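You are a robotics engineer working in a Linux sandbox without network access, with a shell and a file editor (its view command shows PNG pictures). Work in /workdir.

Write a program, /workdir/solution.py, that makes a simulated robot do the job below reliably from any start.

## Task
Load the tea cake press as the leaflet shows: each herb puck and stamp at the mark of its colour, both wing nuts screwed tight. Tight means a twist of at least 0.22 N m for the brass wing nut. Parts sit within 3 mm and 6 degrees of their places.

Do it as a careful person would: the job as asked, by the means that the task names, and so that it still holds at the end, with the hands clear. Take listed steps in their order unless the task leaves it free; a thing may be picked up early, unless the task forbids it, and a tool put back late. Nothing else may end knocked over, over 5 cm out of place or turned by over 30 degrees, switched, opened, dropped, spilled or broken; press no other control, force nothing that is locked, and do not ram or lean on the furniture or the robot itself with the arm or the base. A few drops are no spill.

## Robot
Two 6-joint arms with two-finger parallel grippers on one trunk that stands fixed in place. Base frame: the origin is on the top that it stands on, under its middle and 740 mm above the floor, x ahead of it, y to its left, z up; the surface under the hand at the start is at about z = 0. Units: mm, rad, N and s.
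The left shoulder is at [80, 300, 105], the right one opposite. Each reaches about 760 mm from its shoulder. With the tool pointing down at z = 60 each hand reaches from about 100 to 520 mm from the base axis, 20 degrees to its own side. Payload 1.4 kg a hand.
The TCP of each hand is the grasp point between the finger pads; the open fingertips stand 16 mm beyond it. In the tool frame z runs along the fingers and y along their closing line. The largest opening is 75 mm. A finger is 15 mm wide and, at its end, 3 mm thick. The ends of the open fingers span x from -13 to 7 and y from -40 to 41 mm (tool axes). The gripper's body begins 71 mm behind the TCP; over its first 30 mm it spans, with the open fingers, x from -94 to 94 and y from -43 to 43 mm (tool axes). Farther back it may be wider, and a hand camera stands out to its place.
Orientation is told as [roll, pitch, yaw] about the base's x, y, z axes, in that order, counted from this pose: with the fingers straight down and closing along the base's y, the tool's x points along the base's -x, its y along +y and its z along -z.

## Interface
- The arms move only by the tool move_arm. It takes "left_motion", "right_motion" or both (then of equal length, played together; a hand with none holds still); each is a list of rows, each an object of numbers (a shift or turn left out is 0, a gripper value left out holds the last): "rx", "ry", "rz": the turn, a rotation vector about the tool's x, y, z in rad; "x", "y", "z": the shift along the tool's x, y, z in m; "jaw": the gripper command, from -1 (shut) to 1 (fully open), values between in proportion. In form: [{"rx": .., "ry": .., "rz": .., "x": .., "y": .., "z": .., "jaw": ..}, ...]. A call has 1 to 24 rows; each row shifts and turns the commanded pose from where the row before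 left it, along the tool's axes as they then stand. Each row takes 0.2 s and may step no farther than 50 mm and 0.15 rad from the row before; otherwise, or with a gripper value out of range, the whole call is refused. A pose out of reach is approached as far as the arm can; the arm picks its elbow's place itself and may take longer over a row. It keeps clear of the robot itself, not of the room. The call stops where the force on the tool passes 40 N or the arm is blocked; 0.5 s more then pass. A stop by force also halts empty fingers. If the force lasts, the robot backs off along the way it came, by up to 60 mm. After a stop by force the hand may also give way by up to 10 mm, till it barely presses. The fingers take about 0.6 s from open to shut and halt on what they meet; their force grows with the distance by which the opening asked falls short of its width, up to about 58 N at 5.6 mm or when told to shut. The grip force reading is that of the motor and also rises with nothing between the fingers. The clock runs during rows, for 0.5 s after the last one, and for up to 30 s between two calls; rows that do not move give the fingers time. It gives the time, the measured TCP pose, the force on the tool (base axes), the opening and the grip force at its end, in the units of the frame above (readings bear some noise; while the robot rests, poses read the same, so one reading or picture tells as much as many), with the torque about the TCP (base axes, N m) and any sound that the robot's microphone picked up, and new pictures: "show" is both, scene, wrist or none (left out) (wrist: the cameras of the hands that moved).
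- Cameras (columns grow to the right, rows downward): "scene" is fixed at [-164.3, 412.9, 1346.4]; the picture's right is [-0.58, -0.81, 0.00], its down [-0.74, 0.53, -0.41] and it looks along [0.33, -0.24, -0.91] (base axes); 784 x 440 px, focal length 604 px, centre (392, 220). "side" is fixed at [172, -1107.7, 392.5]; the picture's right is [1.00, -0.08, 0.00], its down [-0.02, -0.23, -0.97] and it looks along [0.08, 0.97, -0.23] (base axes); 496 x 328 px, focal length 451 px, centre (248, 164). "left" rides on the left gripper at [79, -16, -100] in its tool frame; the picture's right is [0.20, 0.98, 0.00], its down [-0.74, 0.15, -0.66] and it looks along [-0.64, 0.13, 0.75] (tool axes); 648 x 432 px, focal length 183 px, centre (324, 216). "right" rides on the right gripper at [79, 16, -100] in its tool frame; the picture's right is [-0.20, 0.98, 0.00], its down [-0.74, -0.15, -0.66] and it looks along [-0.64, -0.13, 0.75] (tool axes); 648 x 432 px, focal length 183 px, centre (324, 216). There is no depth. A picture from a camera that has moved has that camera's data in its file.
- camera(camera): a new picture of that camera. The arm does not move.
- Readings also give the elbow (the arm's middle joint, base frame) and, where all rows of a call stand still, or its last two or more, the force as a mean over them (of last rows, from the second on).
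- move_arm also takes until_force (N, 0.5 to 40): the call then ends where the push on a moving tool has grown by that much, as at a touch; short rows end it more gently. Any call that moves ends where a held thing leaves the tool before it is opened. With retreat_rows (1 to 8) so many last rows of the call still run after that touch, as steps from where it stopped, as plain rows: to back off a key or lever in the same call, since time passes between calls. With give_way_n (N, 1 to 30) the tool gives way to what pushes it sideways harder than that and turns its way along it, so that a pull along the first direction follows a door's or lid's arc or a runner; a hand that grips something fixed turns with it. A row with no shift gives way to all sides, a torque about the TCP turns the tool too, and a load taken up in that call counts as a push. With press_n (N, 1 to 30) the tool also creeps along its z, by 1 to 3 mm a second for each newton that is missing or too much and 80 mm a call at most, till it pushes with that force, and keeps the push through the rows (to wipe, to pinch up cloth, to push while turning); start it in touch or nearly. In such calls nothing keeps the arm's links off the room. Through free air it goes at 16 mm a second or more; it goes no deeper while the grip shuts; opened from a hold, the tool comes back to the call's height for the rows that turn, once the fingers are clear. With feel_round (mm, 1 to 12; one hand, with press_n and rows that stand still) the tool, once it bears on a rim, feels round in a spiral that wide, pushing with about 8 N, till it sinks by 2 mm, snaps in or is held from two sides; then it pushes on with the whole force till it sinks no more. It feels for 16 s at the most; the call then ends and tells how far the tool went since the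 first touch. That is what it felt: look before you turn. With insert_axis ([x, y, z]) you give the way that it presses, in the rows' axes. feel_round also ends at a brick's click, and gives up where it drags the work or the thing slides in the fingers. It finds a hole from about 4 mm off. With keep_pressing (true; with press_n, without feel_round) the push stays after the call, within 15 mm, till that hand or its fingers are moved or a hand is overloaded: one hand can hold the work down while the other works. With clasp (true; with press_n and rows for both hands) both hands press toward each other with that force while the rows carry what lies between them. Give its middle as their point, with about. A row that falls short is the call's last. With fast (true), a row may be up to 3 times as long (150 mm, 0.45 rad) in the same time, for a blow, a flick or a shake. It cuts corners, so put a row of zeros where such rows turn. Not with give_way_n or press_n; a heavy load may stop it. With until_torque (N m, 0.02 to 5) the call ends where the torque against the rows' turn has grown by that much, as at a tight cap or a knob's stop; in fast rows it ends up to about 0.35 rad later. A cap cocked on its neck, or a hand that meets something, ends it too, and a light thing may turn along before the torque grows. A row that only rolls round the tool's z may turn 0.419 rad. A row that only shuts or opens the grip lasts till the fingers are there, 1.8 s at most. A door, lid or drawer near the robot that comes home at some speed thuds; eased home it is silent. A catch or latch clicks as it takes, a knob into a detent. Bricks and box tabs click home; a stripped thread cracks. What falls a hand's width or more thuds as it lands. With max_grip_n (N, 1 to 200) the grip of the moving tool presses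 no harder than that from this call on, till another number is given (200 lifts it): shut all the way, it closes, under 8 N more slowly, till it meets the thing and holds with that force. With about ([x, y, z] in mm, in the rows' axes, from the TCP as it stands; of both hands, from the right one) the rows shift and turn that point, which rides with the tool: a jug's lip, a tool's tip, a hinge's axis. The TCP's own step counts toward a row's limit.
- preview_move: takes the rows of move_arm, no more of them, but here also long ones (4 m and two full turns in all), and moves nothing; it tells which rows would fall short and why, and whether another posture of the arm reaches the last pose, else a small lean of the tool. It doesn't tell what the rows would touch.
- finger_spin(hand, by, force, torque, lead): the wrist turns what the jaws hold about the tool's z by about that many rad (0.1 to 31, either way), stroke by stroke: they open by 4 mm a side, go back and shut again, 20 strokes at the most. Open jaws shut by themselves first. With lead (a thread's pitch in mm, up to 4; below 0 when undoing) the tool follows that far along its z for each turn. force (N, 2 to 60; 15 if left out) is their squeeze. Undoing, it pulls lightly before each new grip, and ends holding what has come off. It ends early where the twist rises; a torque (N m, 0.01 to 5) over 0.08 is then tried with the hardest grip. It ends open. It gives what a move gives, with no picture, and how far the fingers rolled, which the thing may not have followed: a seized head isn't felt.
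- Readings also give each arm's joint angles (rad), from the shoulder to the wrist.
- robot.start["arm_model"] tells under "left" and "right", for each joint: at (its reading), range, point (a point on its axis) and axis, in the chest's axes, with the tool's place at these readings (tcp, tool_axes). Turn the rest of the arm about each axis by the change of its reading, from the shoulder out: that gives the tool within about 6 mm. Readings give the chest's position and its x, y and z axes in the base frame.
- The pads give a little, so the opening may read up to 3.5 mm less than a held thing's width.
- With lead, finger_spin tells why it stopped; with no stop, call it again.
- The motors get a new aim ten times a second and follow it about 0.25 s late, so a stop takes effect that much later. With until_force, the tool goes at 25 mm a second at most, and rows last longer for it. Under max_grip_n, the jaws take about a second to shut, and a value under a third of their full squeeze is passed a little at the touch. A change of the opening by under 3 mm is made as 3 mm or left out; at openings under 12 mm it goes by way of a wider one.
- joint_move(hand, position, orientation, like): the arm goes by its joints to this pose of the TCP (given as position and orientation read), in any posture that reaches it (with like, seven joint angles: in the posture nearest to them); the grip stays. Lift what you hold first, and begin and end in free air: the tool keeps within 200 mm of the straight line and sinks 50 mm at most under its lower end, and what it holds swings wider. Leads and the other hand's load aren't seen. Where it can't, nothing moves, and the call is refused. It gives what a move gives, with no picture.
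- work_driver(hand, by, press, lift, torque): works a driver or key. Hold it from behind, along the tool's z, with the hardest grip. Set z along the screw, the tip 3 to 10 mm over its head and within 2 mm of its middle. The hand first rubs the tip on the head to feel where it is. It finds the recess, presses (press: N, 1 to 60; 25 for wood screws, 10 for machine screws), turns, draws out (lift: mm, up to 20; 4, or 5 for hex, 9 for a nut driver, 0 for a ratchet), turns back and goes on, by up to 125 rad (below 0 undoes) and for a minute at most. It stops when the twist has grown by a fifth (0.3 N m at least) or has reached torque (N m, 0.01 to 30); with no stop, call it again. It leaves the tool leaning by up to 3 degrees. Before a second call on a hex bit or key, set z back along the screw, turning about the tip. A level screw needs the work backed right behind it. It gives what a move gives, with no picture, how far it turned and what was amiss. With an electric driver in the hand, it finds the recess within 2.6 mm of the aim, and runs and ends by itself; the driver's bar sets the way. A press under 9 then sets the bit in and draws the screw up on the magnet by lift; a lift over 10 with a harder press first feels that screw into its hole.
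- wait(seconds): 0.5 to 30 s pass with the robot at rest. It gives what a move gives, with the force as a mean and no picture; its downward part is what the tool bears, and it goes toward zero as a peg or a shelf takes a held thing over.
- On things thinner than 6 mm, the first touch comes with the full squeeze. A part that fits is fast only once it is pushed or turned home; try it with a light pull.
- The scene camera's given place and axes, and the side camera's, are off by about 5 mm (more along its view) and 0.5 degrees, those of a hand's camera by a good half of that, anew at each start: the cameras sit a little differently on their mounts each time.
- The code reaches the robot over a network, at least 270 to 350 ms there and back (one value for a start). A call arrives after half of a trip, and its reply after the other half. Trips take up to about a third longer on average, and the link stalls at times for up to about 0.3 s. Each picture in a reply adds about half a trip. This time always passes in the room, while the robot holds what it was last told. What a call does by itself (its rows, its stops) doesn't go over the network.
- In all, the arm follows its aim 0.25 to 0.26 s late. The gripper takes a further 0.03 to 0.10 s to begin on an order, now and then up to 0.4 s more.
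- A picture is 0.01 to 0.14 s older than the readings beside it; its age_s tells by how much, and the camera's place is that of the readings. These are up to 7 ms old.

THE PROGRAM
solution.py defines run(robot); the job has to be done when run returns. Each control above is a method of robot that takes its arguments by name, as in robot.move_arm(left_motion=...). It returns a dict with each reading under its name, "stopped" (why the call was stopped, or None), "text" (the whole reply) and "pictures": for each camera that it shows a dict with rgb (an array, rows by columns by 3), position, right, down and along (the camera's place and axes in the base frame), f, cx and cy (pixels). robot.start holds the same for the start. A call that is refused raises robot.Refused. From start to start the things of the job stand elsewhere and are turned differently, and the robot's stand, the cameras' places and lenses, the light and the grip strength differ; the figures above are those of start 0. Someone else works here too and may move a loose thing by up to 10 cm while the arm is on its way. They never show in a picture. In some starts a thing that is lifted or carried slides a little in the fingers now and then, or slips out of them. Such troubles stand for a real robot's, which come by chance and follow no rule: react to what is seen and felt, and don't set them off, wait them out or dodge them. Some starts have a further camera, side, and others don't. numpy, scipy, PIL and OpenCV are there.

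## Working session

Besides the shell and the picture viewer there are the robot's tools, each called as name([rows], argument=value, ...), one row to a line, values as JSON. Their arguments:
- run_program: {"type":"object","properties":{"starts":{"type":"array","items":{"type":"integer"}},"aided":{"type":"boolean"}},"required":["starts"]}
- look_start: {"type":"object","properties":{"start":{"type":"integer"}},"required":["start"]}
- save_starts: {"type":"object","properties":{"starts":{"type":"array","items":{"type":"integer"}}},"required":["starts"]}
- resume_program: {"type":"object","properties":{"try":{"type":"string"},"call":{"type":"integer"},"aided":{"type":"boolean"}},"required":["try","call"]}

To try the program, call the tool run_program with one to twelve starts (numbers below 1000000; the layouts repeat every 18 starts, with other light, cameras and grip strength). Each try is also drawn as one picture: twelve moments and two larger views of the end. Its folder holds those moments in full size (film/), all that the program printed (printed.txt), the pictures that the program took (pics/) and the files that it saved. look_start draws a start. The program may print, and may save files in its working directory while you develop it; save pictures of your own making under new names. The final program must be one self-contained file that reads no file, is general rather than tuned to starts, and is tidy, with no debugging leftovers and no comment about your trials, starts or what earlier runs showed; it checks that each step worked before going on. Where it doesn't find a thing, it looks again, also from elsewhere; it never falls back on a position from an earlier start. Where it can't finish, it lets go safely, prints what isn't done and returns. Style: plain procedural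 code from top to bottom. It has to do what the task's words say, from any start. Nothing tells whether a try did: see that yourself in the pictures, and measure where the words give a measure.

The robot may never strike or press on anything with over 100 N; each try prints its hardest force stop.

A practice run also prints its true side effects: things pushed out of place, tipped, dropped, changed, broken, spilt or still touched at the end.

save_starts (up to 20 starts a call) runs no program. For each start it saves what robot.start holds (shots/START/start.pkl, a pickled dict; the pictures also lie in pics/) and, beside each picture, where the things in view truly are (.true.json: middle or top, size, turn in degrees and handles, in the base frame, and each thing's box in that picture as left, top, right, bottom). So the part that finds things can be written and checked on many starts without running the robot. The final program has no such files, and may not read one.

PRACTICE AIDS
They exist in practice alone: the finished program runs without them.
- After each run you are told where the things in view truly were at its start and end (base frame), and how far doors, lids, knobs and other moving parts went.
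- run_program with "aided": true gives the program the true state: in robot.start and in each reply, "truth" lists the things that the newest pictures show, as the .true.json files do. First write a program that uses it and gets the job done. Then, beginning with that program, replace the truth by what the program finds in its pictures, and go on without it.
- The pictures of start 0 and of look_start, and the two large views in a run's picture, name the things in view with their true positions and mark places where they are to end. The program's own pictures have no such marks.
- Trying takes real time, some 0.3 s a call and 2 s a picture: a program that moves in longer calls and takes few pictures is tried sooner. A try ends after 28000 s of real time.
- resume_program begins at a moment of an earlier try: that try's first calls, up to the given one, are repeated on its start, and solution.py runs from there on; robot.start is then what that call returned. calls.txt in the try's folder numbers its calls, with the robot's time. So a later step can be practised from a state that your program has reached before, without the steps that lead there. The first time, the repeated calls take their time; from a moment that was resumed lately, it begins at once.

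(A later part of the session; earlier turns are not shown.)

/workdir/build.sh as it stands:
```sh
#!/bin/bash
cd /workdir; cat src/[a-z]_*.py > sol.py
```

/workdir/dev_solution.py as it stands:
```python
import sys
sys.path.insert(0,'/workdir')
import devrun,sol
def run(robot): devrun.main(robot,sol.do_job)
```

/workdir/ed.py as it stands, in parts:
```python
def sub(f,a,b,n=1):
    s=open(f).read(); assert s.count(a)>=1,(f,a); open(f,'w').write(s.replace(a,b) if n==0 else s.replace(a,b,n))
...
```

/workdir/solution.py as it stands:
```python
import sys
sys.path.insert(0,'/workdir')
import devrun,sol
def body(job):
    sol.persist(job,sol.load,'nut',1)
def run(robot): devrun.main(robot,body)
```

```bash
cd /workdir && cat src/e_move.py src/f_survey.py src/g_grasp.py
```

```text
# ---------------------------------------------------------------- moving

HIGH, LOW = 170.0, 105.0
HAND_CAMERA = slab(45, 45, -165, -78, 65)
ROBOT = np.vstack([circle(radius, z, 24, x, y)
                   for x, y, radius, top in ((0, 0, 65, 330), (60, 300, 55, 150), (60, -300, 55, 150))
                   for z in range(0, top, 25)])


def obstacles(job, but=None):
    """Points on everything that stands in the work area, but for one part."""
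    things = [thing for thing in job.parts + job.landmarks
              if thing.place is not None and thing is not but and not in_hand(job, thing)]
    return np.vstack([apply(thing.place, SHAPES[thing.kind].hull) for thing in things] + [np.zeros((0, 3))])


def distance_to(solids, places, points):
    """For each pose of the solids, about how far they stay from the points."""
    nearest = np.full(len(places), 60.0)
    for i, place in enumerate(places):
        local = apply(inv(place), points[np.abs(points[:, :2] - place[:2, 3]).max(axis=1) < 170])
        for body in solids:
            nearest[i] = (local @ body.planes[:, :3].T + body.planes[:, 3]).max(axis=1).min(initial=nearest[i])
    return nearest


def clearance(tools, points, gap, travel=0):
    return distance_to(gripper_solids(round(gap), travel) + [HAND_CAMERA], tools, points)


def landmark_points(job):
    return np.vstack([apply(each.place, SHAPES[each.kind].hull) for each in known_landmarks(job)])


def front_edge(job):
    """The leaflet stands behind the bed and the boards; this is the x up to which the table is free."""
    return landmark_points(job)[:, 0].max()


def trespass(job, tools, gap):
    """How far the hand reaches below the floor under it, and past the plane in which the leaflet may lean."""
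    corners = np.vstack([body.vertices for body in gripper_solids(round(gap)) + [HAND_CAMERA]])
    points = corners @ tools[:, :3, :3].transpose(0, 2, 1) + tools[:, None, :3, 3]
    floors = floor_under(job, points.reshape(-1, 3)).reshape(len(tools), -1)
    beyond = points[..., 0] - 0.3 * points[..., 2] - front_edge(job) - 20
    return (floors - points[..., 2]).max(axis=1), beyond.max(axis=1)


def leaned(job, arm, tools):
    """Joint readings for the poses, each leaned outward about the pads as little as it takes to be in reach."""
    tools = np.array(tools).reshape(-1, 4, 4)
    for _ in range(25):
        angles, room = angles_for(job, arm, tools)
        if room.min() > arm.margin:
            return angles
        for i in np.flatnonzero(room <= arm.margin):
            direction, pads = bearing(arm, tools[i]), pose(apply(tools[i], (0, 0, PAD)))
            lean = min(arm.margin + 0.007 - room[i], 0.04) * np.array([np.sin(direction), -np.cos(direction), 0])
            tools[i] = pads @ pose(rotation=lean) @ inv(pads) @ tools[i]
    raise Mishap(f"the {arm.hand} arm cannot reach there")


def rows_through(arm, waypoints, stride, swing=0.14):
    """Rows that take the arm from where it is through joint readings."""
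    path = [arm.angles]
    for end in waypoints:
        samples = forward(arm, np.linspace(path[-1], end, 7))[0]
        steps = np.array([to_step(inv(a) @ b) for a, b in zip(samples, samples[1:])])
        count = int(6 * max(norm(steps[:, :3], axis=1).max() / stride, norm(steps[:, 3:], axis=1).max() / swing)) + 1
        path += list(np.linspace(path[-1], end, count + 1)[1:])
    tools = [arm.read, *forward(arm, np.array(path[1:]))[0]]
    steps = [to_step(inv(a) @ b) / (1000, 1000, 1000, 1, 1, 1) for a, b in zip(tools, tools[1:])]
    return [dict(zip(("x", "y", "z", "rx", "ry", "rz"), step.tolist())) for step in steps]


def back_into_range(job, arm):
    """An arm follows no rows while a joint is past the end of its range; lift the hand out of that by the joints."""
    arm.margin = min(arm.margin + 0.02, 0.055)
    if ((arm.angles < arm.limits[:, 0]) | (arm.angles > arm.limits[:, 1])).any():
        if arm.part is None:
            loosen(job, arm)
        goal = forward(arm, leaned(job, arm, lifted(tool_of(job, arm), 20)))[0][0] @ FINGERS_DOWN
        orientation = np.array([np.arctan2(goal[2, 1], goal[2, 2]), -np.arcsin(goal[2, 0]), heading(goal)])
        note(job, job.robot.joint_move(hand=arm.hand, position=goal[:3, 3].tolist(), orientation=orientation.tolist()))


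def loosen(job, arm):
    """Open the fingers a little if they squeeze something."""
    if job.reply[arm.hand + "_grasp_force"] > 3:
        note(job, job.robot.move_arm(**{arm.hand + "_motion": [jaw(arm.gap + 12)]}))


def lose(job, arm):
    part, arm.part = arm.part, None
    x, y = (tool_of(job, arm) @ arm.grip)[:2, 3]
    part.place = upright(x, y, BOARD_TOP, heading(tool_of(job, arm)))
    forget(part)
    raise Mishap(f"the {part.kind} slipped out of the fingers")


def play(job, arm, rows, picture=False, **options):
    """Send rows to an arm. Tells why the arm stopped early, if it did."""
    rows = rows + [{}] * picture
    while rows:
        batch, rows = rows[:24], rows[24:]
        show = "wrist" if picture and not rows else "none"
        note(job, job.robot.move_arm(**{arm.hand + "_motion": batch}, show=show, **options))
        stopped = job.reply["stopped"] or ("out of reach" if "out of reach" in job.reply["text"] else None)
        if arm.part is not None and ("left the tool" in (stopped or "") or arm.gap < max(arm.width - 7, 1)):
            lose(job, arm)
        if stopped == "out of reach":
            back_into_range(job, arm)
        if stopped:
            return stopped
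    return None


def jaw(gap):
    return dict(jaw=float(np.clip(2 * gap / FULL_GAP - 1, -1, 1)))


def line(a, b, spacing=30.0):
    """Poses along the straight way from a to b."""
    step = to_step(inv(a) @ b)
    count = int(max(norm(step[:3]) / spacing, norm(step[3:]) / 0.25)) + 1
    return np.array([a @ from_step(step * (i + 1) / count) for i in range(count)])


def move(job, arm, goal, picture=False, stride=40.0, **options):
    """Go straight to a true pose."""
    rows = rows_through(arm, leaned(job, arm, line(tool_of(job, arm), goal)), stride)
    return play(job, arm, rows, picture, **options)


def climb(arm, tool, height):
    """Poses from this one up to a height. Close to its foot, an arm gets up there only farther out."""
    offset, rise = tool[:2, 3] - arm.foot[:2, 3], max(height - tool[2, 3], 0)
    ups = np.linspace(0, rise, int(rise / 30) + 2)
    outs = (ups > 0) * np.maximum((60 + 70 * ramp(tool[2, 3] + ups, 90, HIGH)) / norm(offset) - 1, 0)
    return [pose((*out * offset, up)) @ tool for out, up in zip(outs, ups)]


def crossing(job, arm, start, end, height):
    """Joint readings that swing the hand from over one pose to over another."""
    ends = leaned(job, arm, [climb(arm, tool, height)[-1] for tool in (start, end)])
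    tools = tools_at(job, arm, np.linspace(*ends, int(np.abs(ends[1] - ends[0]).max() / 0.2) + 2))
    tools[:, 2, 3] = np.linspace(tools[0, 2, 3], tools[-1, 2, 3], len(tools))
    return leaned(job, arm, tools)


def travel(job, arm, goal, picture=False, gap=None):
    """Rise, swing over at the lowest height that clears everything, and come down to a true pose."""
    make_way(job, arm, goal)
    start, points = tool_of(job, arm), np.vstack([obstacles(job), ROBOT])
    for height in np.linspace(LOW, HIGH, 4) if job.bed.sighted else [HIGH]:
        over = crossing(job, arm, start, goal, height)
        tools = tools_at(job, arm, np.vstack([np.linspace(a, b, 4) for a, b in zip(over, over[1:])]))
        room = clearance(tools, points, max(arm.gap, gap or 0)).min()
        if arm.part is not None:
            room = min(room, distance_to(SHAPES[arm.part.kind].solids, tools @ arm.grip, points).min())
        if room > 16:
            break
    rise, fall = leaned(job, arm, climb(arm, start, height)[1:]), leaned(job, arm, climb(arm, goal, height)[-2::-1])
    rows = rows_through(arm, np.vstack([rise, over[1:], fall]), 32 if arm.part else 45)
    if gap is not None:
        rows[len(rise) - 1].update(jaw(gap))
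    stopped = play(job, arm, rows, picture)
    if stopped:
        raise Mishap(f"the {arm.hand} arm was stopped on its way ({stopped})")


def allowed(job, arm, tool):
    """Whether the robot lets the hand come down to a pose and a little aside of it; near its own body it may not."""
    if apart(tool, arm.foot) > 260 and norm(tool[:2, 3]) > 220:
        return True
    try:
        down = leaned(job, arm, climb(arm, tool, HIGH)[-2::-1] + [pose(shift) @ tool for shift in circle(3, 0, 4)])
        over = crossing(job, arm, tool_of(job, arm), tool, HIGH)[::-2][::-1]
        rows = rows_through(arm, np.vstack([over, down]), 1000, 3)
        verdict = job.robot.preview_move(**{arm.hand + "_motion": rows})["text"]
        return "fall short" not in verdict or "meet the other arm" in verdict
    except (Mishap, job.robot.Refused):
        return False


def facing(arm, x, y, z, twist=0.0):
    """The pose with the fingers down at a point, turned away from the arm's foot."""
    return upright(x, y, z, bearing(arm, pose((x, y, z))) + twist) @ FINGERS_DOWN


def park(job, arm):
    goal = facing(arm, 190, 1.55 * arm.foot[1, 3], HIGH)
    if apart(tool_of(job, arm), goal) > 30:
        travel(job, arm, goal)


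def make_way(job, arm, goal):
    """Take the other hand aside if this one is going near it."""
    other = other_arm(job, arm)
    if np.sign(arm.foot[1, 3]) * (goal[1, 3] - tool_of(job, other)[1, 3]) < 280:
        park(job, other)


# ---------------------------------------------------------------- the survey

def nearest_arm(job, place):
    return min(job.arms, key=lambda arm: apart(arm.foot, place))


def look_from(job, arm, x, y, twist=0.0):
    """Look down on a point of the table from as high as the hand gets."""
    offset = np.array([x, y]) - arm.foot[:2, 3]
    spot = arm.foot[:2, 3] + offset * np.clip(norm(offset), 175, 340) / norm(offset)
    travel(job, arm, facing(arm, *spot, HIGH, twist), picture=True, gap=FULL_GAP)
    return observe(job, arm)


def find_landmarks(job):
    """Find the bed and the boards in the scene picture; move the arms if they are in the way."""
    discover_landmarks(job, make_view(job.reply["pictures"]["scene"]))
    for reach, swing in ((175, 0.0), (200, 1.1), (200, -0.5)):
        if all(landmark.place is not None for landmark in job.landmarks):
            return
        for arm in job.arms:
            spot = arm.foot[:2, 3] + reach * np.array([np.cos(swing), np.sin(swing) * np.sign(arm.foot[1, 3])])
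            discover_landmarks(job, look_from(job, arm, *spot))
        discover_landmarks(job, make_view(job.robot.camera(camera="scene")["pictures"]["scene"]))
    if job.bed.place is None:
        raise Stuck("the press bed was not found")


def survey(job):
    for arm in job.arms:
        learn_mount(job, arm, hand_view(job, arm))
    find_landmarks(job)
    for landmark in job.landmarks[::-1]:
        if landmark.place is not None:
            arm = nearest_arm(job, landmark.place)
            view = look_from(job, arm, *landmark.place[:2, 3])
            learn_mount(job, arm, view)
            discover(job, view)


def search(job, parts):
    """Look from one place after another till one of these parts is found."""
    spots = [(part.place[0, 3] + dx, part.place[1, 3] + dy) for part in parts if part.place is not None
             for dx, dy in ((-30, 0), (-60, 70), (-60, -70))]
    spots += [(board.place[0, 3] - 50, board.place[1, 3] + dy) for dy in (70, -70)
              for board in job.landmarks[1:] if board.place is not None]
    spots += [(x, y) for x in (170, 320) for y in range(-420, 600, 125)]
    for x, y in spots:
        if not all(part.lost for part in parts):
            return
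        discover(job, look_from(job, nearest_arm(job, pose((x, y, 0))), x, y))
    if all(part.lost for part in parts):
        raise Stuck(f"the {parts[0].role} was not found")


# ---------------------------------------------------------------- picking up

PITCHES = (0.0, -0.12, -0.24, -0.36, 0.12, 0.24, 0.36)
STEEPEST = 0.62
ALL_ROUND = np.radians(np.arange(0, 360, 10))


def grasp(kind, pitch):
    """The tool's pose in the frame of a part that it holds. The beam is held so that one hole shows in the picture."""
    pads = (-14 if kind == "beam" else 0, 0, TIP_HEIGHT[kind] + TIP - PAD)
    return pose(pads, (0, pitch, 0)) @ FINGERS_DOWN @ pose((0, 0, -PAD))


def turned(place, yaws, hold):
    return np.array([place @ upright(0, 0, 0, yaw) @ hold for yaw in yaws])


def place_turns(part):
    return (0.0, np.pi) if part.kind == "beam" else ALL_ROUND


def drawbacks(job, arm, tools, part, margin, rise):
    """What speaks against each pose of a hand that is open by a margin round a part
    and has to rise this far from there without leaning. A pose that has failed before counts as worse."""
    angles, room = angles_for(job, arm, tools)
    room = np.minimum(room, angles_for(job, arm, lifted(tools, rise))[1])
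    fine = (room > 0.04) & (apart(tools[0], other_arm(job, arm).foot) > 200)
    costs, gap = np.full(len(tools), np.inf), GRIP_WIDTH[part.kind] + margin
    if fine.any():
        space = clearance(tools[fine], obstacles(job, part), gap, margin)
        below, beyond = trespass(job, tools[fine], gap)
        costs[fine] = (2 * ramp(room[fine], 0.25, 0.04) ** 2 + 0.3 * np.abs(angles[fine, 5])
                       + 4 * ramp(space, 12, 0) ** 2 + 3 * np.maximum(1.5 - space, 0)
                       + 3 * np.maximum(below + 1, 0) + 0.1 * np.maximum(beyond, 0))
    for failed in part.tried:
        costs += 4 * (np.abs((tools - failed)[:, :3] / (0.3, 0.3, 0.3, 8)).max(axis=(1, 2)) < 1)
    return costs


def best_turn(job, arm, place, rise):
    """The handiest turn in which to put the held part at a pose."""
    yaws = place_turns(arm.part)
    tools = turned(place, yaws, inv(arm.grip))
    costs = drawbacks(job, arm, tools, arm.part, 7, rise)
    for i in np.argsort(costs):
        if np.isfinite(costs[i]) and allowed(job, arm, tools[i]):
            return yaws[i]
    return yaws[costs.argmin()]


def holds(kind, rough):
    """Where the pads may lie on a part: (shift from the usual place, the part's width there, cost).
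    A rough hold, higher up or on a nut's wing, is good enough to move the part to a better spot."""
    heights = (0,) if kind == "puck" or not rough else (0, 4.5) if kind == "nut" else (0, 4.5, 9)
    wings = (-18, 18) if kind == "nut" and rough else ()
    return [((0, 0, z), GRIP_WIDTH[kind], 0.5 * z) for z in heights] + [((x, 0, 10), WING_WIDTH, 2.0) for x in wings]


def pick_options(job, arm, part, place, goal, rise, rough=False):
    """The ways to pick a part up at a place that also suit the pose where it is to go, the cheapest first."""
    yaws, options = ALL_ROUND if part.kind in ROUND else (0.0, np.pi), []
    for pitch in PITCHES + (0.5,) * rough:
        usual = grasp(part.kind, pitch)
        at_goal = drawbacks(job, arm, turned(goal, place_turns(part), usual), part, 7, rise).min()
        if not np.isfinite(at_goal):
            continue
        for margin, (shift, width, price) in product((18, 9), holds(part.kind, rough)):
            tools = turned(levelled(place), yaws, pose(shift) @ usual)
            costs = drawbacks(job, arm, tools, part, margin, 25) + at_goal + 3 * abs(pitch) + 0.05 * (18 - margin)
            options += [SimpleNamespace(cost=cost + price, arm=arm, tool=tool, gap=GRIP_WIDTH[part.kind] + margin,
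                                        width=width, way=(pitch, yaw, shift[0]))
                        for cost, tool, yaw in zip(costs, tools, yaws) if cost < 40]
    return sorted(options, key=lambda option: option.cost)


def first_allowed(job, options):
    """The first of these ways to pick a part up that the robot allows."""
    refused = set()
    for option in options:
        if (option.arm.hand, option.way) not in refused and allowed(job, option.arm, option.tool):
            return option
        refused.add((option.arm.hand, option.way))
    return SimpleNamespace(cost=np.inf)


def settle(job, arm, goal, tolerance):
    """Go to a pose, and go again while the readings say that friction left the hand short of it."""
    for _ in range(4):
        stopped = move(job, arm, goal, stride=15)
        if stopped or norm((inv(goal) @ tool_of(job, arm))[:3, 3]) < tolerance:
            return stopped
    return None


def take_hold(job, arm, part, width):
    """Enter a part as held where it has this width: the pads have centred and squared it."""
    grip = inv(tool_of(job, arm)) @ part.place
    arm.part, arm.grip = part, pose((grip[0, 3], 0, grip[2, 3]), (0, np.arctan2(grip[0, 2], grip[2, 2]), 0))
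    arm.first_grip, arm.width = arm.grip, width


def sight_held(job, arm, view):
    """Refit the part in the hand, which may have slid since it was gripped."""
    part, tool = arm.part, tool_of(job, arm)
    fit = fit_thing(view, part.kind, part.colour, tool @ arm.first_grip, (1.0, 0.4, 0.8, 0.008, 0.015, 0.015), part)
    trace("held", part.kind, fit.match, fit.paint, fit.visible, fit.step)
    if fit.match < 0.5 and fit.visible > 0.4:
        spread = (3.0, 0.4, 3.0, 0.008, 0.08, 0.2 if part.kind == "nut" else 0.015)
        slid = fit_thing(view, part.kind, part.colour, tool @ arm.first_grip, spread, part)
        trace("slid", part.kind, slid.match, slid.step)
        if slid.match > max(fit.match + 0.15, 0.35):
            fit, arm.first_grip = slid, inv(tool) @ slid.place
    if fit.match > 0.22 and fit.visible > 0.4:
        part.place, arm.grip = fit.place, inv(tool) @ fit.place


def pick(job, part, option):
    """Pick a part up, looking again on the way down."""
    arm, tool, kind, planned = option.arm, option.tool, part.kind, levelled(part.place)
    part.tried.append(tool)
    for look, go in enumerate([partial(travel, gap=option.gap)] + [move] * 4):
        to_top = max(planned[2, 3] + HEIGHT[kind] + TIP - tool[2, 3], 0)
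        go(job, arm, lifted(tool, to_top + (4 if look else 24)), picture=True)
        observe(job, arm)
        shift = apart(part.place, planned)
        if part.lost or part.kind != kind or shift > 12:
            raise Mishap(f"the {part.role} is not where or how it was")
        change = pose(part.place[:3, 3] - planned[:3, 3]) if kind in ROUND else levelled(part.place) @ inv(planned)
        tool, planned = change @ tool, levelled(part.place)
        if look and shift < 3.5:
            break
    settle(job, arm, tool, 1.2)
    if norm((inv(tool) @ tool_of(job, arm))[:3, 3]) > 4:
        raise Mishap(f"the hand did not get down round the {part.role}")
    play(job, arm, [jaw(0)], max_grip_n=SQUEEZE[part.kind])
    trace("gripped", part.kind, arm.gap, to_step(inv(tool) @ tool_of(job, arm)))
    if not max(option.width - 5, 1) < arm.gap < option.width + 3:
        play(job, arm, [jaw(option.gap)])
        forget(part)
        raise Mishap(f"the fingers missed the {part.role}")
    part.rest, part.tried, part.turned, part.starts = levelled(part.place), [], 0.0, []
    take_hold(job, arm, part, option.width)
    move(job, arm, lifted(tool_of(job, arm), 20), stride=12)


def let_go(job, arm, margin=7.0):
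    part, arm.part = arm.part, None
    part.place = tool_of(job, arm) @ arm.grip
    play(job, arm, [jaw(GRIP_WIDTH[part.kind] + margin)])


def look_at_work(job, arm):
    """Take in the newest picture while a part is in the hand."""
    view = observe(job, arm)
    if arm.part.kind == arm.part.role:
        sight_held(job, arm, view)
    return view


def free_spots(job, part, arms):
    """Level, open places in the work area that these arms all reach, the best for a part first."""
    grid = np.array([(x, y, 0) for x in range(110, 420, 12) for y in range(-480, 600, 12)], float)
    reaches = np.array([norm(grid - arm.foot[:3, 3], axis=1) for arm in arms])
    grid, reaches = grid[reaches.max(axis=0) < 430], reaches[:, reaches.max(axis=0) < 430]
    floors = np.array([floor_under(job, grid + offset) for offset in circle(RADIUS[part.kind] + 14, 0, 12)])
    points = np.vstack([obstacles(job, part), ROBOT])
    area = ConvexHull(np.vstack([landmark_points(job), ROBOT])[:, :2]).equations
    berth = 50 * ramp(points[:, 2], 50, 110)
    room = np.array([(norm(points[:, :2] - spot[:2], axis=1) - berth).min() for spot in grid])
    scores = (np.minimum(room, 60) + 25 * (floors[0] == BOARD_TOP) - 0.03 * norm(grid - part.place[:3, 3], axis=1)
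              - 0.3 * np.maximum(reaches.max(axis=0) - 340, 0) - 0.5 * np.maximum(200 - reaches.min(axis=0), 0)
              - 0.5 * np.maximum(grid[:, 0] + 70 - front_edge(job), 0))
    level = (np.ptp(floors, axis=0) == 0) & (floors[0] < BED_TOP) & (room > RADIUS[part.kind] + 12)
    level &= (grid[:, :2] @ area[:, :2].T + area[:, 2]).max(axis=1) < 0
    return [upright(*grid[i, :2], floors[0, i]) for i in np.argsort(-scores) if level[i]]


def set_down(job, arm, spot):
    """Stand the held part on a free spot."""
    part = arm.part
    spot = spot @ upright(0, 0, 0, best_turn(job, arm, spot, 25))
    travel(job, arm, lifted(spot, 12) @ inv(arm.grip), picture=True)
    look_at_work(job, arm)
    move(job, arm, lifted(spot, -2) @ inv(arm.grip), stride=6, until_force=12)
    let_go(job, arm, 12)
    part.place = upright(*part.place[:2, 3], spot[2, 3], heading(part.place))
    move(job, arm, lifted(tool_of(job, arm), 30), stride=20)


def stand_up(job, part):
    """Grip a fallen part with the hand leaning toward its top, and put it down with the hand leaning the other way."""
    options, width = [], GRIP_WIDTH[part.kind]
    either_way = part.role in ("ring", "puck", "collar") or "180" in part.kind
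    for arm, flip, pitch, margin in product(job.arms, (0, np.pi), PITCHES + (0.5, STEEPEST), (18, 9)):
        tool, lean = levelled(part.place) @ upright(0, 0, 0, flip) @ grasp(part.kind, pitch), pitch * np.cos(flip)
        righting = -lean + STEEPEST * (1 if either_way and lean < 0 else -1)
        cost = drawbacks(job, arm, tool[None], part, margin, 25)[0] - 8 * abs(righting) + 0.05 * (18 - margin)
        options.append(SimpleNamespace(cost=cost, arm=arm, tool=tool, gap=width + margin, width=width,
                                       way=(pitch, flip), tilt=pose(rotation=(0, righting, 0))))
    option = first_allowed(job, sorted((each for each in options if each.cost < 30), key=lambda each: each.cost))
    trace("stand up", part.kind, option.cost, getattr(option, "way", None))
    if not np.isfinite(option.cost):
        raise Stuck(f"the {part.role} has fallen over where it cannot be gripped")
    pick(job, part, option)
    arm, lowest = option.arm, min(apply(option.tilt, body.vertices)[:, 2].min() for body in SHAPES[part.kind].solids)
    arm.grip = arm.grip @ upright(0, 0, 0, option.way[1]) @ inv(lifted(option.tilt, -lowest))
    spots = free_spots(job, part, [arm])[:60:5] + [part.rest]
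    costs = [drawbacks(job, arm, turned(spot, ALL_ROUND, inv(arm.grip)), part, 12, 25).min() for spot in spots]
    set_down(job, arm, spots[np.argmin(costs + 0.25 * np.arange(len(spots)))])
    forget(part)


def fetch(job, part, goal, rise):
    """Get a part into a hand that reaches its goal; if it lies awkwardly, stand it on a better spot first."""
    giver, worker = nearest_arm(job, part.place), nearest_arm(job, goal)

    def best_pick(place):
        options = [option for arm in ([worker] if part.kind == "nut" else job.arms)
                   for option in pick_options(job, arm, part, place, goal, rise)]
        return first_allowed(job, sorted(options, key=lambda option: option.cost + 2 * (option.arm is not worker)))

    option = best_pick(part.place)
    trace("plans", option.cost)
    for spot in free_spots(job, part, [giver, worker])[:12:3] if option.cost > 7 and part.kind != "beam" else ():
        if best_pick(spot).cost < option.cost - 1:
            first = first_allowed(job, pick_options(job, giver, part, part.place, spot, 25, rough=True))
            trace("relay", spot[:3, 3], first.cost)
            if first.cost < option.cost - 1:
                pick(job, part, first)
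                set_down(job, giver, spot)
                option = best_pick(part.place)
            break
    if not np.isfinite(option.cost):
        raise Stuck(f"the {part.kind} lies where it cannot be gripped")
    pick(job, part, option)
    return option.arm
```

```bash
cd /workdir && cat src/h_insert.py src/i_nuts.py src/j_run.py
```

```text
# ---------------------------------------------------------------- putting a part in its place

FOOT = dict(ring=18.0, puck=24.0, stamp=40.0, beam=78.0, collar=92.0, nut=106.0)
MOUTH = dict(ring=24.0, puck=52.0, stamp=52.0, beam=POST_TOP, collar=POST_TOP, nut=POST_TOP)
RELEASE = dict(FOOT, puck=44.5, nut=114.5)
NUDGES = ((0, 0), (0, 0), (1.4, 0), (0, 1.4), (-1.4, 0), (0, -1.4), (0, 0))


def goal_of(job, kind, index):
    """Where a part belongs."""
    x = POSTS_X[index] if kind in ("collar", "nut") else 0.0 if kind == "beam" else SEATS_X[index]
    goal = job.bed.place @ pose((x, 0, FOOT[kind]))
    if kind in ("puck", "stamp"):
        goal[:2, 3] = job.seated["ring", index].place[:2, 3]
    return goal


def drop_off(job, kind, index):
    """Where a part is let go, and how far above that its way in begins."""
    place = lifted(goal_of(job, kind, index), RELEASE[kind] - FOOT[kind] + 6 * (kind == "puck"))
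    return place, MOUTH[kind] - RELEASE[kind] + 8


def read_marks(job, view):
    """Add what this view shows of the colours of the bed's three marks."""
    for seat in range(3):
        seen = apply(inv(view.camera) @ job.bed.place, mark_points(seat))
        seen = seen[in_sight(view, seen, job.bed)]
        if len(seen):
            job.marks[seat] += [colour_match(sample(view.rgb, project(view, seen)), colour).sum() for colour in COLOURS]


def mark_colour(job, seat):
    return COLOURS[max(permutations(range(3)), key=lambda order: job.marks[range(3), order].sum())[seat]]


def held_at(job, arm, index, yaw, height):
    """The tool's pose that holds its part over its place, with the part's foot at this height."""
    kind = arm.part.kind
    return lifted(goal_of(job, kind, index) @ upright(0, 0, 0, yaw), height - FOOT[kind]) @ inv(arm.grip)


def aside_of(arm, tool):
    """A pose beside this one from which the camera sees past the held beam to the bed and its posts."""
    x, y, _ = tool[:3, :3] @ (25, -35 * np.sign(arm.camera[1, 3]), 0)
    return pose((x, y, 2)) @ tool


def off_place(job, arm, index, yaw, offset):
    """Look at the held part. Gives how far its farthest end is aside of its place plus an offset,
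    and the height of its foot."""
    view, kind = look_at_work(job, arm), arm.part.kind
    if kind in ("puck", "stamp") and shown(view, job.seated["ring", index]) > 0.3:
        sight_part(job, view, job.seated["ring", index])
    ends = np.array([(x, 0, 0) for x in (POSTS_X if kind == "beam" else [0])])
    misses = apply(arm.part.place, ends) - apply(goal_of(job, kind, index) @ upright(0, 0, 0, yaw), ends)
    trace("ERR", to_step(inv(goal_of(job, kind, index) @ upright(0, 0, 0, yaw)) @ arm.part.place))
    return norm((misses - offset)[:, :2], axis=1).max(), FOOT[kind] + misses[:, 2].mean()


def went_in(kind, heights, bias):
    """Whether the last of these heights of a part's foot means that it is in. A nut sinks only 3.5 mm
    onto its post, hardly more than a height is known; in doubt, it is in if it sinks no deeper wherever it is tried."""
    if heights[-1] - bias < RELEASE[kind] + min(0.45 * (MOUTH[kind] - RELEASE[kind]), 6):
        return True
    return kind == "nut" and len(heights) > 2 and np.ptp(heights) < 1.2 and heights[-1] < MOUTH[kind] - 0.2


def insert(job, arm, index):
    """Line the held part up over its place and slide it down till it is home. Where it comes to rest
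    on the mouth instead, its height shows by how much the camera misjudges it along its line of sight."""
    part, kind = arm.part, arm.part.kind
    yaw, heights, bias = best_turn(job, arm, *drop_off(job, kind, index)), [], np.zeros(3)
    over = held_at(job, arm, index, yaw, MOUTH[kind] + 14)
    travel(job, arm, aside_of(arm, over) if kind == "beam" else over, picture=True)
    off_place(job, arm, index, yaw, bias)
    hover = MOUTH[kind] + (6 if kind == "beam" else 4)
    for nudge in NUDGES:
        offset = bias + (*nudge, 0)
        for _ in range(3):
            move(job, arm, pose(offset) @ held_at(job, arm, index, yaw, hover), picture=True)
            if off_place(job, arm, index, yaw, offset)[0] < 0.8:
                break
        if job.bed.missed:
            raise Mishap("the press bed is not where it was")
        home = pose(offset) @ held_at(job, arm, index, yaw, RELEASE[kind] - 2)
        move(job, arm, home, picture=True, stride=8, until_force=20 if heights and kind != "puck" else 12)
        aside, height = off_place(job, arm, index, yaw, bias)
        trace("inserted", aside, height - RELEASE[kind], bias)
        heights.append(height)
        if aside < 4.5 and went_in(kind, heights, bias[2]):
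            return
        if abs(max(heights) - MOUTH[kind]) < 6:
            sight = (tool_of(job, arm) @ mount_of(job, arm) - part.place)[:3, 3]
            bias = sight / sight[2] * (0.6, 0.6, 1) * (max(heights) - MOUTH[kind])
    raise Mishap(f"the {kind} did not go in")


def sits_right(job, view, part, index):
    """Whether the view shows a part in its place; if it does, the part is entered as seated."""
    goal = goal_of(job, part.kind, index)
    if part.kind == "nut":
        goal[2, 3] = part.place[2, 3] if FOOT["collar"] < part.place[2, 3] < RELEASE["nut"] else RELEASE["nut"]
    if part.kind == "puck":
        top = apply(goal, field(13, 13, HEIGHT["puck"], 3))
        sight = view.camera[:3, 3] - top
        at_mouth = top + sight * ((MOUTH["puck"] - top[:, 2]) / sight[:, 2])[:, None]
        top = top[(norm(at_mouth[:, :2] - goal[:2, 3], axis=1) < 16) & (norm(top[:, :2] - goal[:2, 3], axis=1) < 15)]
        seen = apply(inv(view.camera), top)
        seen = seen[in_sight(view, seen, job.seated["ring", index])]
        match = colour_match(sample(view.rgb, project(view, seen)), part.colour).mean() if len(seen) > 3 else 0.0
        trace("sits", part.kind, match, len(seen))
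        right = match > 0.35
    else:
        yaws, yaw_spread = (NUT_TURNS, 0.1) if part.kind == "nut" else (None, 0.004)
        fit = fit_thing(view, part.kind, part.colour, goal, (1, 1, 1.5, 0.015, 0.006, yaw_spread), part, yaws)
        trace("sits", part.kind, fit.match, fit.visible, fit.step)
        right = fit.match > 0.3 and norm(fit.step[:3]) < 3.5
        if part.kind == "ring":
            goal = goal @ pose((*fit.step[:2] * min(1.6 / norm(fit.step[:2]), 1), 0))
        if part.kind == "nut":
            goal = levelled(fit.place)
    if right:
        part.place, part.lost, part.seated, job.seated[part.kind, index] = goal, False, True, part
    return right


def seen_in_place(job, arm, part, index):
    """Look at a part's place from one side after another till it shows there."""
    return any(sits_right(job, look_from(job, arm, *goal_of(job, part.kind, index)[:2, 3], twist), part, index)
               for twist in (-0.8, 0.8))


def release(job, arm, index):
    """Let go, lift the hand and make sure that the part sits in its place."""
    part = arm.part
    let_go(job, arm)
    forget(part)
    move(job, arm, lifted(tool_of(job, arm), max(MOUTH[part.kind] + 34 - tool_of(job, arm)[2, 3], 32)), picture=True)
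    if not (sits_right(job, observe(job, arm), part, index) or seen_in_place(job, arm, part, index)):
        raise Mishap(f"the {part.kind} does not sit in its place")


def load(job, kind, index):
    """Fetch a part and put it in its place, unless it has slipped into that place already."""
    colour = mark_colour(job, index) if kind in ("puck", "stamp") else None
    parts = [part for part in job.parts if (part.role, part.colour) == (kind, colour) and not part.seated]
    goal = goal_of(job, kind, index)
    for part in parts:
        if part.lost and part.place is not None and apart(part.place, goal) < 30 \
                and seen_in_place(job, nearest_arm(job, goal), part, index):
            return
    for _ in range(6):
        search(job, parts)
        part = next(part for part in parts if not part.lost)
        if part.kind == kind:
            break
        stand_up(job, part)
    else:
        raise Mishap(f"the {kind} does not stay upright")
    arm = fetch(job, part, *drop_off(job, kind, index))
    insert(job, arm, index)
    if kind == "nut":
        start_nut(job, arm, index)
    else:
        release(job, arm, index)


# ---------------------------------------------------------------- the wing nuts

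THREAD_PITCH = 1.5
NUT_HOLD = grasp("nut", -0.24)
NUT_GAP = 60.0
STROKE_END = -np.pi / 2
CAUGHT, SNUG = 3.5, 8.8
TIGHT = 0.45


def depth_of(nut):
    """How far a nut has gone down its thread. Its turns tell that better than the pictures do,
    unless these show beyond doubt that it has turned idly."""
    idle = np.median(nut.starts[-3:]) - np.median(nut.starts[:3]) - 2.2 if nut.starts else 0.0
    return THREAD_PITCH * nut.turned / (2 * np.pi) - max(idle, 0.0)


def spun(job, arm, nut, tool, angle, lead=0.0, swing=0.14):
    """Rows that swing the hand from a pose about a nut's axis; a positive angle is clockwise from above."""
    axis = upright(*nut.place[:3, 3])
    angles = np.linspace(0, angle, int(abs(angle) / (0.93 * swing)) + 2)[1:]
    tools = [axis @ upright(0, 0, -lead * each / (2 * np.pi), -each) @ inv(axis) @ tool for each in angles]
    return rows_through(arm, leaned(job, arm, tools), 45, swing)


def twist_of(arm, tool):
    """How far the hand is turned, anticlockwise from above, from facing away from the arm's foot."""
    return wrap(heading(tool) + np.pi - bearing(arm, tool))


def room_to_turn(job, arm):
    return twist_of(arm, tool_of(job, arm)) - STROKE_END


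def turn_nut(job, arm, nut, angle, swing=0.14, **options):
    """Turn the gripped nut. Tells whether the twist stopped it."""
    before = twist_of(arm, tool_of(job, arm))
    play(job, arm, spun(job, arm, nut, tool_of(job, arm), angle, THREAD_PITCH, swing), **options)
    turned = before - twist_of(arm, tool_of(job, arm))
    nut.place = nut.place @ upright(0, 0, -THREAD_PITCH * turned / (2 * np.pi), -turned)
    nut.turned += turned
    return bool(job.reply["stopped"])


def nut_hold(arm, nut):
    """The tool's pose for the one of the two grips on a nut's hub that allows the longer stroke."""
    ahead = (heading(nut.place) - bearing(arm, nut.place) - STROKE_END - 0.3) % np.pi + STROKE_END + 0.3
    return upright(*nut.place[:3, 3], bearing(arm, nut.place) + ahead) @ NUT_HOLD


def unseat(job, nut):
    job.seated, nut.seated = {place: part for place, part in job.seated.items() if part is not nut}, False


def lose_nut(job, nut):
    unseat(job, nut)
    forget(nut)
    raise Mishap("the nut is not on its post")


def sight_nut(job, arm, nut):
    """Find the turn of a nut on its post in the newest picture, and the height from which it seems to have started.
    One that is well down its thread is there even if it shows badly."""
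    view, fits = observe(job, arm), []
    for yaws in (None, NUT_TURNS):
        fits.append(fit_thing(view, "nut", None, nut.place, (1.5, 1.5, 1.2, 0.004, 0.004, 0.1), nut, yaws))
        trace("nut", fits[-1].match, fits[-1].step, (inv(job.bed.place) @ fits[-1].place)[:3, 3], nut.turned / np.pi, depth_of(nut))
        if fits[-1].match > 0.35:
            break
    fit = max(fits, key=lambda fit: fit.match + 0.05 * (fit is fits[0]))
    if fit.match > 0.17:
        nut.place = levelled(fit.place)
        nut.starts.append(nut.place[2, 3] + THREAD_PITCH * nut.turned / (2 * np.pi))
    elif depth_of(nut) < CAUGHT:
        lose_nut(job, nut)


def swing_back(job, arm, nut):
    """Let go of the nut and swing back round it to the next grip."""
    play(job, arm, [jaw(NUT_GAP)])
    for _ in range(3):
        tool = upright(*nut.place[:3, 3], heading(tool_of(job, arm)) + np.pi) @ NUT_HOLD
        angle = twist_of(arm, tool) - twist_of(arm, nut_hold(arm, nut))
        if not play(job, arm, spun(job, arm, nut, tool, angle, swing=0.4), picture=True, fast=True):
            return sight_nut(job, arm, nut)
    raise Mishap("the hand could not swing back round the nut")


def reach_nut(job, arm, nut):
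    """Bring the open fingers round a nut on its post."""
    travel(job, arm, lifted(nut_hold(arm, nut), 22), picture=True, gap=NUT_GAP)
    sight_nut(job, arm, nut)
    travel(job, arm, nut_hold(arm, nut), picture=True)
    sight_nut(job, arm, nut)


def grip_nut(job, arm, nut, force):
    """Shut the fingers on a nut's hub."""
    if abs(twist_of(arm, tool_of(job, arm)) - twist_of(arm, nut_hold(arm, nut))) > 1:
        swing_back(job, arm, nut)
    settle(job, arm, nut_hold(arm, nut), 1.5)
    play(job, arm, [jaw(0)], max_grip_n=force)
    if arm.gap < 12 and depth_of(nut) < CAUGHT:
        lose_nut(job, nut)
    if abs(arm.gap - GRIP_WIDTH["nut"] + 1.5) > 3:
        raise Mishap("the fingers missed the hub of the nut")


def start_nut(job, arm, index):
    """Press the held nut lightly on its post and turn it onto the thread."""
    nut = arm.part
    move(job, arm, lifted(tool_of(job, arm), -1.5))
    nut.place = levelled(tool_of(job, arm) @ arm.grip)
    arm.part, nut.seated, job.seated["nut", index] = None, True, nut
    turn_nut(job, arm, nut, np.clip(room_to_turn(job, arm) + 0.3, 0.02, 0.7), until_torque=0.25)
    swing_back(job, arm, nut)


def hand_at_nut(job, index):
    """Gives the nearest arm, with its open fingers round the nut on this post, and the nut."""
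    if ("nut", index) not in job.seated:
        load(job, "nut", index)
    nut = job.seated["nut", index]
    arm = nearest_arm(job, nut.place)
    if norm(apply(tool_of(job, arm), (0, 0, PAD)) - apply(nut.place, (0, 0, 9))) > 8:
        reach_nut(job, arm, nut)
    return arm, nut


def take_off(job, arm, nut):
    """Lift a gripped nut that does not go down off its post, unless a light pull shows that its thread holds."""
    tool = tool_of(job, arm)
    take_hold(job, arm, nut, GRIP_WIDTH["nut"])
    if not move(job, arm, lifted(tool, 12), stride=4, until_force=12):
        unseat(job, nut)
        raise Mishap("the nut has not caught its thread")
    arm.part = None
    move(job, arm, tool)


def run_down(job, index):
    """Screw a nut down till it is just short of its collar: any farther, it would lever the beam up."""
    arm, nut = hand_at_nut(job, index)
    stiff_strokes = 0
    for stroke in range(26):
        if depth_of(nut) > SNUG - 0.1 - 0.5 * min(stiff_strokes, 5):
            return
        grip_nut(job, arm, nut, 25)
        if stroke == 10 and depth_of(nut) < CAUGHT + 1:
            take_off(job, arm, nut)
        if depth_of(nut) < 2:
            move(job, arm, lifted(tool_of(job, arm), -1.5))
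        angle = min(room_to_turn(job, arm), 2 * np.pi * (SNUG - depth_of(nut)) / THREAD_PITCH)
        stiff = turn_nut(job, arm, nut, angle, 0.29, until_torque=0.15, fast=True)
        stiff_strokes = stiff_strokes + 1 if stiff else 0
        swing_back(job, arm, nut)
    raise Mishap("the nut does not go down its thread")


def tighten(job, index, torque):
    """Turn a nut till the wrist reads this twist. The reading includes the joint's friction."""
    arm, nut = hand_at_nut(job, index)
    for _ in range(10):
        grip_nut(job, arm, nut, 58)
        twist = 0.0
        if turn_nut(job, arm, nut, room_to_turn(job, arm), 0.1, until_torque=0.21):
            while twist < torque and room_to_turn(job, arm) > -0.25:
                turn_nut(job, arm, nut, 0.06)
                twist = job.reply[arm.hand + "_moment"][2]
                trace("M", twist, nut.turned / np.pi)
        swing_back(job, arm, nut)
        if twist >= torque:
            return
    raise Mishap("the nut does not get tight")


# ---------------------------------------------------------------- the job

def clear_hands(job):
    """Stand aside what a hand holds, and open and lift the hands."""
    for arm in job.arms:
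        if arm.part is not None:
            spots = [arm.part.rest] if arm.part.kind == "beam" else free_spots(job, arm.part, [arm])
            if not spots:
                raise Stuck(f"there is no room to set the {arm.part.role} down")
            set_down(job, arm, spots[0])
        elif tool_of(job, arm)[2, 3] < HIGH - 10:
            loosen(job, arm)
            move(job, arm, climb(arm, tool_of(job, arm), min(tool_of(job, arm)[2, 3] + 60, HIGH))[-1])


def recover(job):
    """Get ready to begin a step anew."""
    clear_hands(job)
    for landmark in job.landmarks:
        if landmark.missed and landmark.place is not None:
            look_from(job, nearest_arm(job, landmark.place), *landmark.place[:2, 3])
        if landmark.missed and landmark.place is not None:
            discover_landmarks(job, make_view(job.robot.camera(camera="scene")["pictures"]["scene"]))
            look_from(job, nearest_arm(job, landmark.place), *landmark.place[:2, 3])


def persist(job, step, *arguments):
    """Do a step, beginning anew after each mishap."""
    for arm in job.arms:
        arm.margin = REACH_MARGIN
    for attempt in range(7):
        try:
            if attempt:
                recover(job)
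            return step(job, *arguments)
        except (Mishap, job.robot.Refused) as mishap:
            print(f"Mishap at {job.reply['clock']:.0f} s: {mishap}.")
            trace("MISHAP", mishap)
    raise Stuck("the same step went wrong seven times")


def list_steps():
    """The leaflet's steps: (what is done, the function, its arguments)."""
    steps = [("finding the parts", survey, ())]
    for kind, count in (("ring", 3), ("puck", 3), ("stamp", 3), ("beam", 1), ("collar", 2)):
        steps += [(f"placing {kind} {index + 1}", load, (kind, index)) for index in range(count)]
    steps += [(f"screwing on nut {index + 1}", run_down, (index,)) for index in range(2)]
    steps += [(f"tightening nut {index + 1} to {torque} N m", tighten, (index, torque))
              for index, torque in ((1, 0.25), (0, TIGHT), (1, TIGHT), (0, TIGHT))]
    return steps


def do_job(job):
    steps = list_steps()
    try:
        while steps:
            trace("STEP", steps[0][0], job.reply["clock"])
            persist(job, steps[0][1], *steps[0][2])
            steps.pop(0)
        print("The press is loaded and both wing nuts are tight.")
    except Stuck as reason:
        print(f"Stopped: {reason}. Not done: {steps[0][0]} and the {len(steps) - 1} steps after it.")
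    try:
        persist(job, clear_hands)
        for arm in job.arms:
            persist(job, park, arm)
    except Stuck as reason:
        print(f"The hands could not be taken aside: {reason}.")


def run(robot):
    do_job(make_job(robot))
```

```bash
cd /workdir && cat ed.py && python - <<'P'
from ed import *
sub(J,'''        except (Mishap, job.robot.Refused) as mishap:''','''        except (Mishap, job.robot.Refused, np.linalg.LinAlgError) as mishap:''')
sub(J,'''        print(f"Stopped: {reason}. Not done: {steps[0][0]} and the {len(steps) - 1} steps after it.")''','''        print(f"Stopped: {reason}. Not done: {', '.join(name for name, _, _ in steps)}.")''')
P
./build.sh && cp dev_solution.py solution.py && cat resume.txt && cat devrun.py | head -80
```

```text
def sub(f,a,b,n=1):
    s=open(f).read(); assert s.count(a)>=1,(f,a); open(f,'w').write(s.replace(a,b) if n==0 else s.replace(a,b,n))
def cut(f,a,b,new):
    s=open(f).read(); i=s.index(a); j=s.index(b,i+1) if b else len(s); open(f,'w').write(s[:i]+new+s[j:])
A,B,C,D,E,F,G,H,I,J=['/workdir/src/'+x for x in 'a_base.py b_vision.py c_arms.py d_look.py e_move.py f_survey.py g_grasp.py h_insert.py i_nuts.py j_run.py'.split()]
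034_start209 267
import sys,os,pickle,time,traceback,copy,cv2,numpy as np
sys.path.insert(0,'/workdir')
import sol,dev
class Proxy:
    def __init__(s,robot,n0=0):
        s.r=robot; s.start=robot.start; s.Refused=robot.Refused; s.n=n0; s.log=[]; s.t=open('trace.txt','w'); s.pics=0; s.job=None; s.bed=None; s.t0=time.time(); s.keep(robot.start,'start',{})
    def keep(s,r,name,k):
        r=dict(r); r['pictures']={c:dict(p,rgb=cv2.imencode('.png',p['rgb'])[1]) for c,p in r.get('pictures',{}).items()}; r['call']=(s.n,name,k); s.pics+=len(r['pictures'])
        if s.job is not None: r['job']=s.freeze()
        s.log.append(r)
    def freeze(s):
        j=copy.copy(s.job); j.robot=None; j.reply={k:v for k,v in j.reply.items() if k!='pictures'}; return pickle.dumps(j)
    def trace(s,*w): s.t.write('%d '%s.n+' '.join(map(dev.fmt,w))+'\n'); s.t.flush()
    def __getattr__(s,name):
        f=getattr(s.r,name)
        def call(**k):
            r=f(**k); s.n+=1; s.keep(r,name,k)
            h='left' if 'left_motion' in k else 'right' if 'right_motion' in k else k.get('hand')
            if h and h+'_position' in r:
                s.trace('>',name,h,len(k.get(h+'_motion',[])),{a:b for a,b in k.items() if a not in(h+'_motion','show','hand')} or '',np.array(r[h+'_position']),'F',np.array(r[h+'_wrist_force']),'Mz',r[h+'_moment'][2],'gap',r[h+'_finger_gap'],r[h+'_grasp_force'],r['stopped'] or '',*[l for l in r['text'].split('\n') if 'reach' in l or 'ound' in l or 'eard' in l])
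            if r.get('truth') and s.job is not None and h and h+'_position' in r: s.truth(r,h)
            return r
        return call
    def truth(s,r,h):
        T=[dev.tt(t)+(t,) for t in r['truth']]
        for t in T:
            if t[0]=='bed': s.bed=t[2]
        p=sol.pose(r[h+'_position'])
        for k,c,pl,t in T:
            if k in sol.HEIGHT and sol.apart(pl,p)<28 and abs(t['centre'][2]-p[2,3])<50 and getattr(s,'bed',None) is not None:
                q=(np.linalg.inv(s.bed)@pl)[:3,3]
                if abs(q[0])<130 and abs(q[1])<50: s.trace('TRUTH',k,q,'tilt',t['tilt'],'yaw',t['yaw'])
def main(robot,body):
    res=open('/workdir/resume.txt').read().split() if robot.start['clock']>0 else None
    p=Proxy(robot,int(res[1]) if res else 0); sol.trace=p.trace
    if res:
        L=pickle.load(open(f'/workdir/runs/{res[0]}/log.pkl','rb'))
        job=pickle.loads([r for r in L if r['call'][0]==p.n+1][0]['job']); job.robot=p; job.reply=robot.start; del L
    else: job=sol.make_job(p)
    p.job=job
    try: body(job)
    except Exception: traceback.print_exc(limit=-3,file=sys.stdout)
    finally:
        p.log.append(dict(call=(p.n+1,'end',{}),job=p.freeze(),pictures={}))
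        pickle.dump(p.log,open('log.pkl','wb')); print('calls',p.n,'pics',p.pics,'real %.0f s'%(time.time()-p.t0),'cpu %.0f'%time.process_time(),'clock',job.reply.get('clock'))
```

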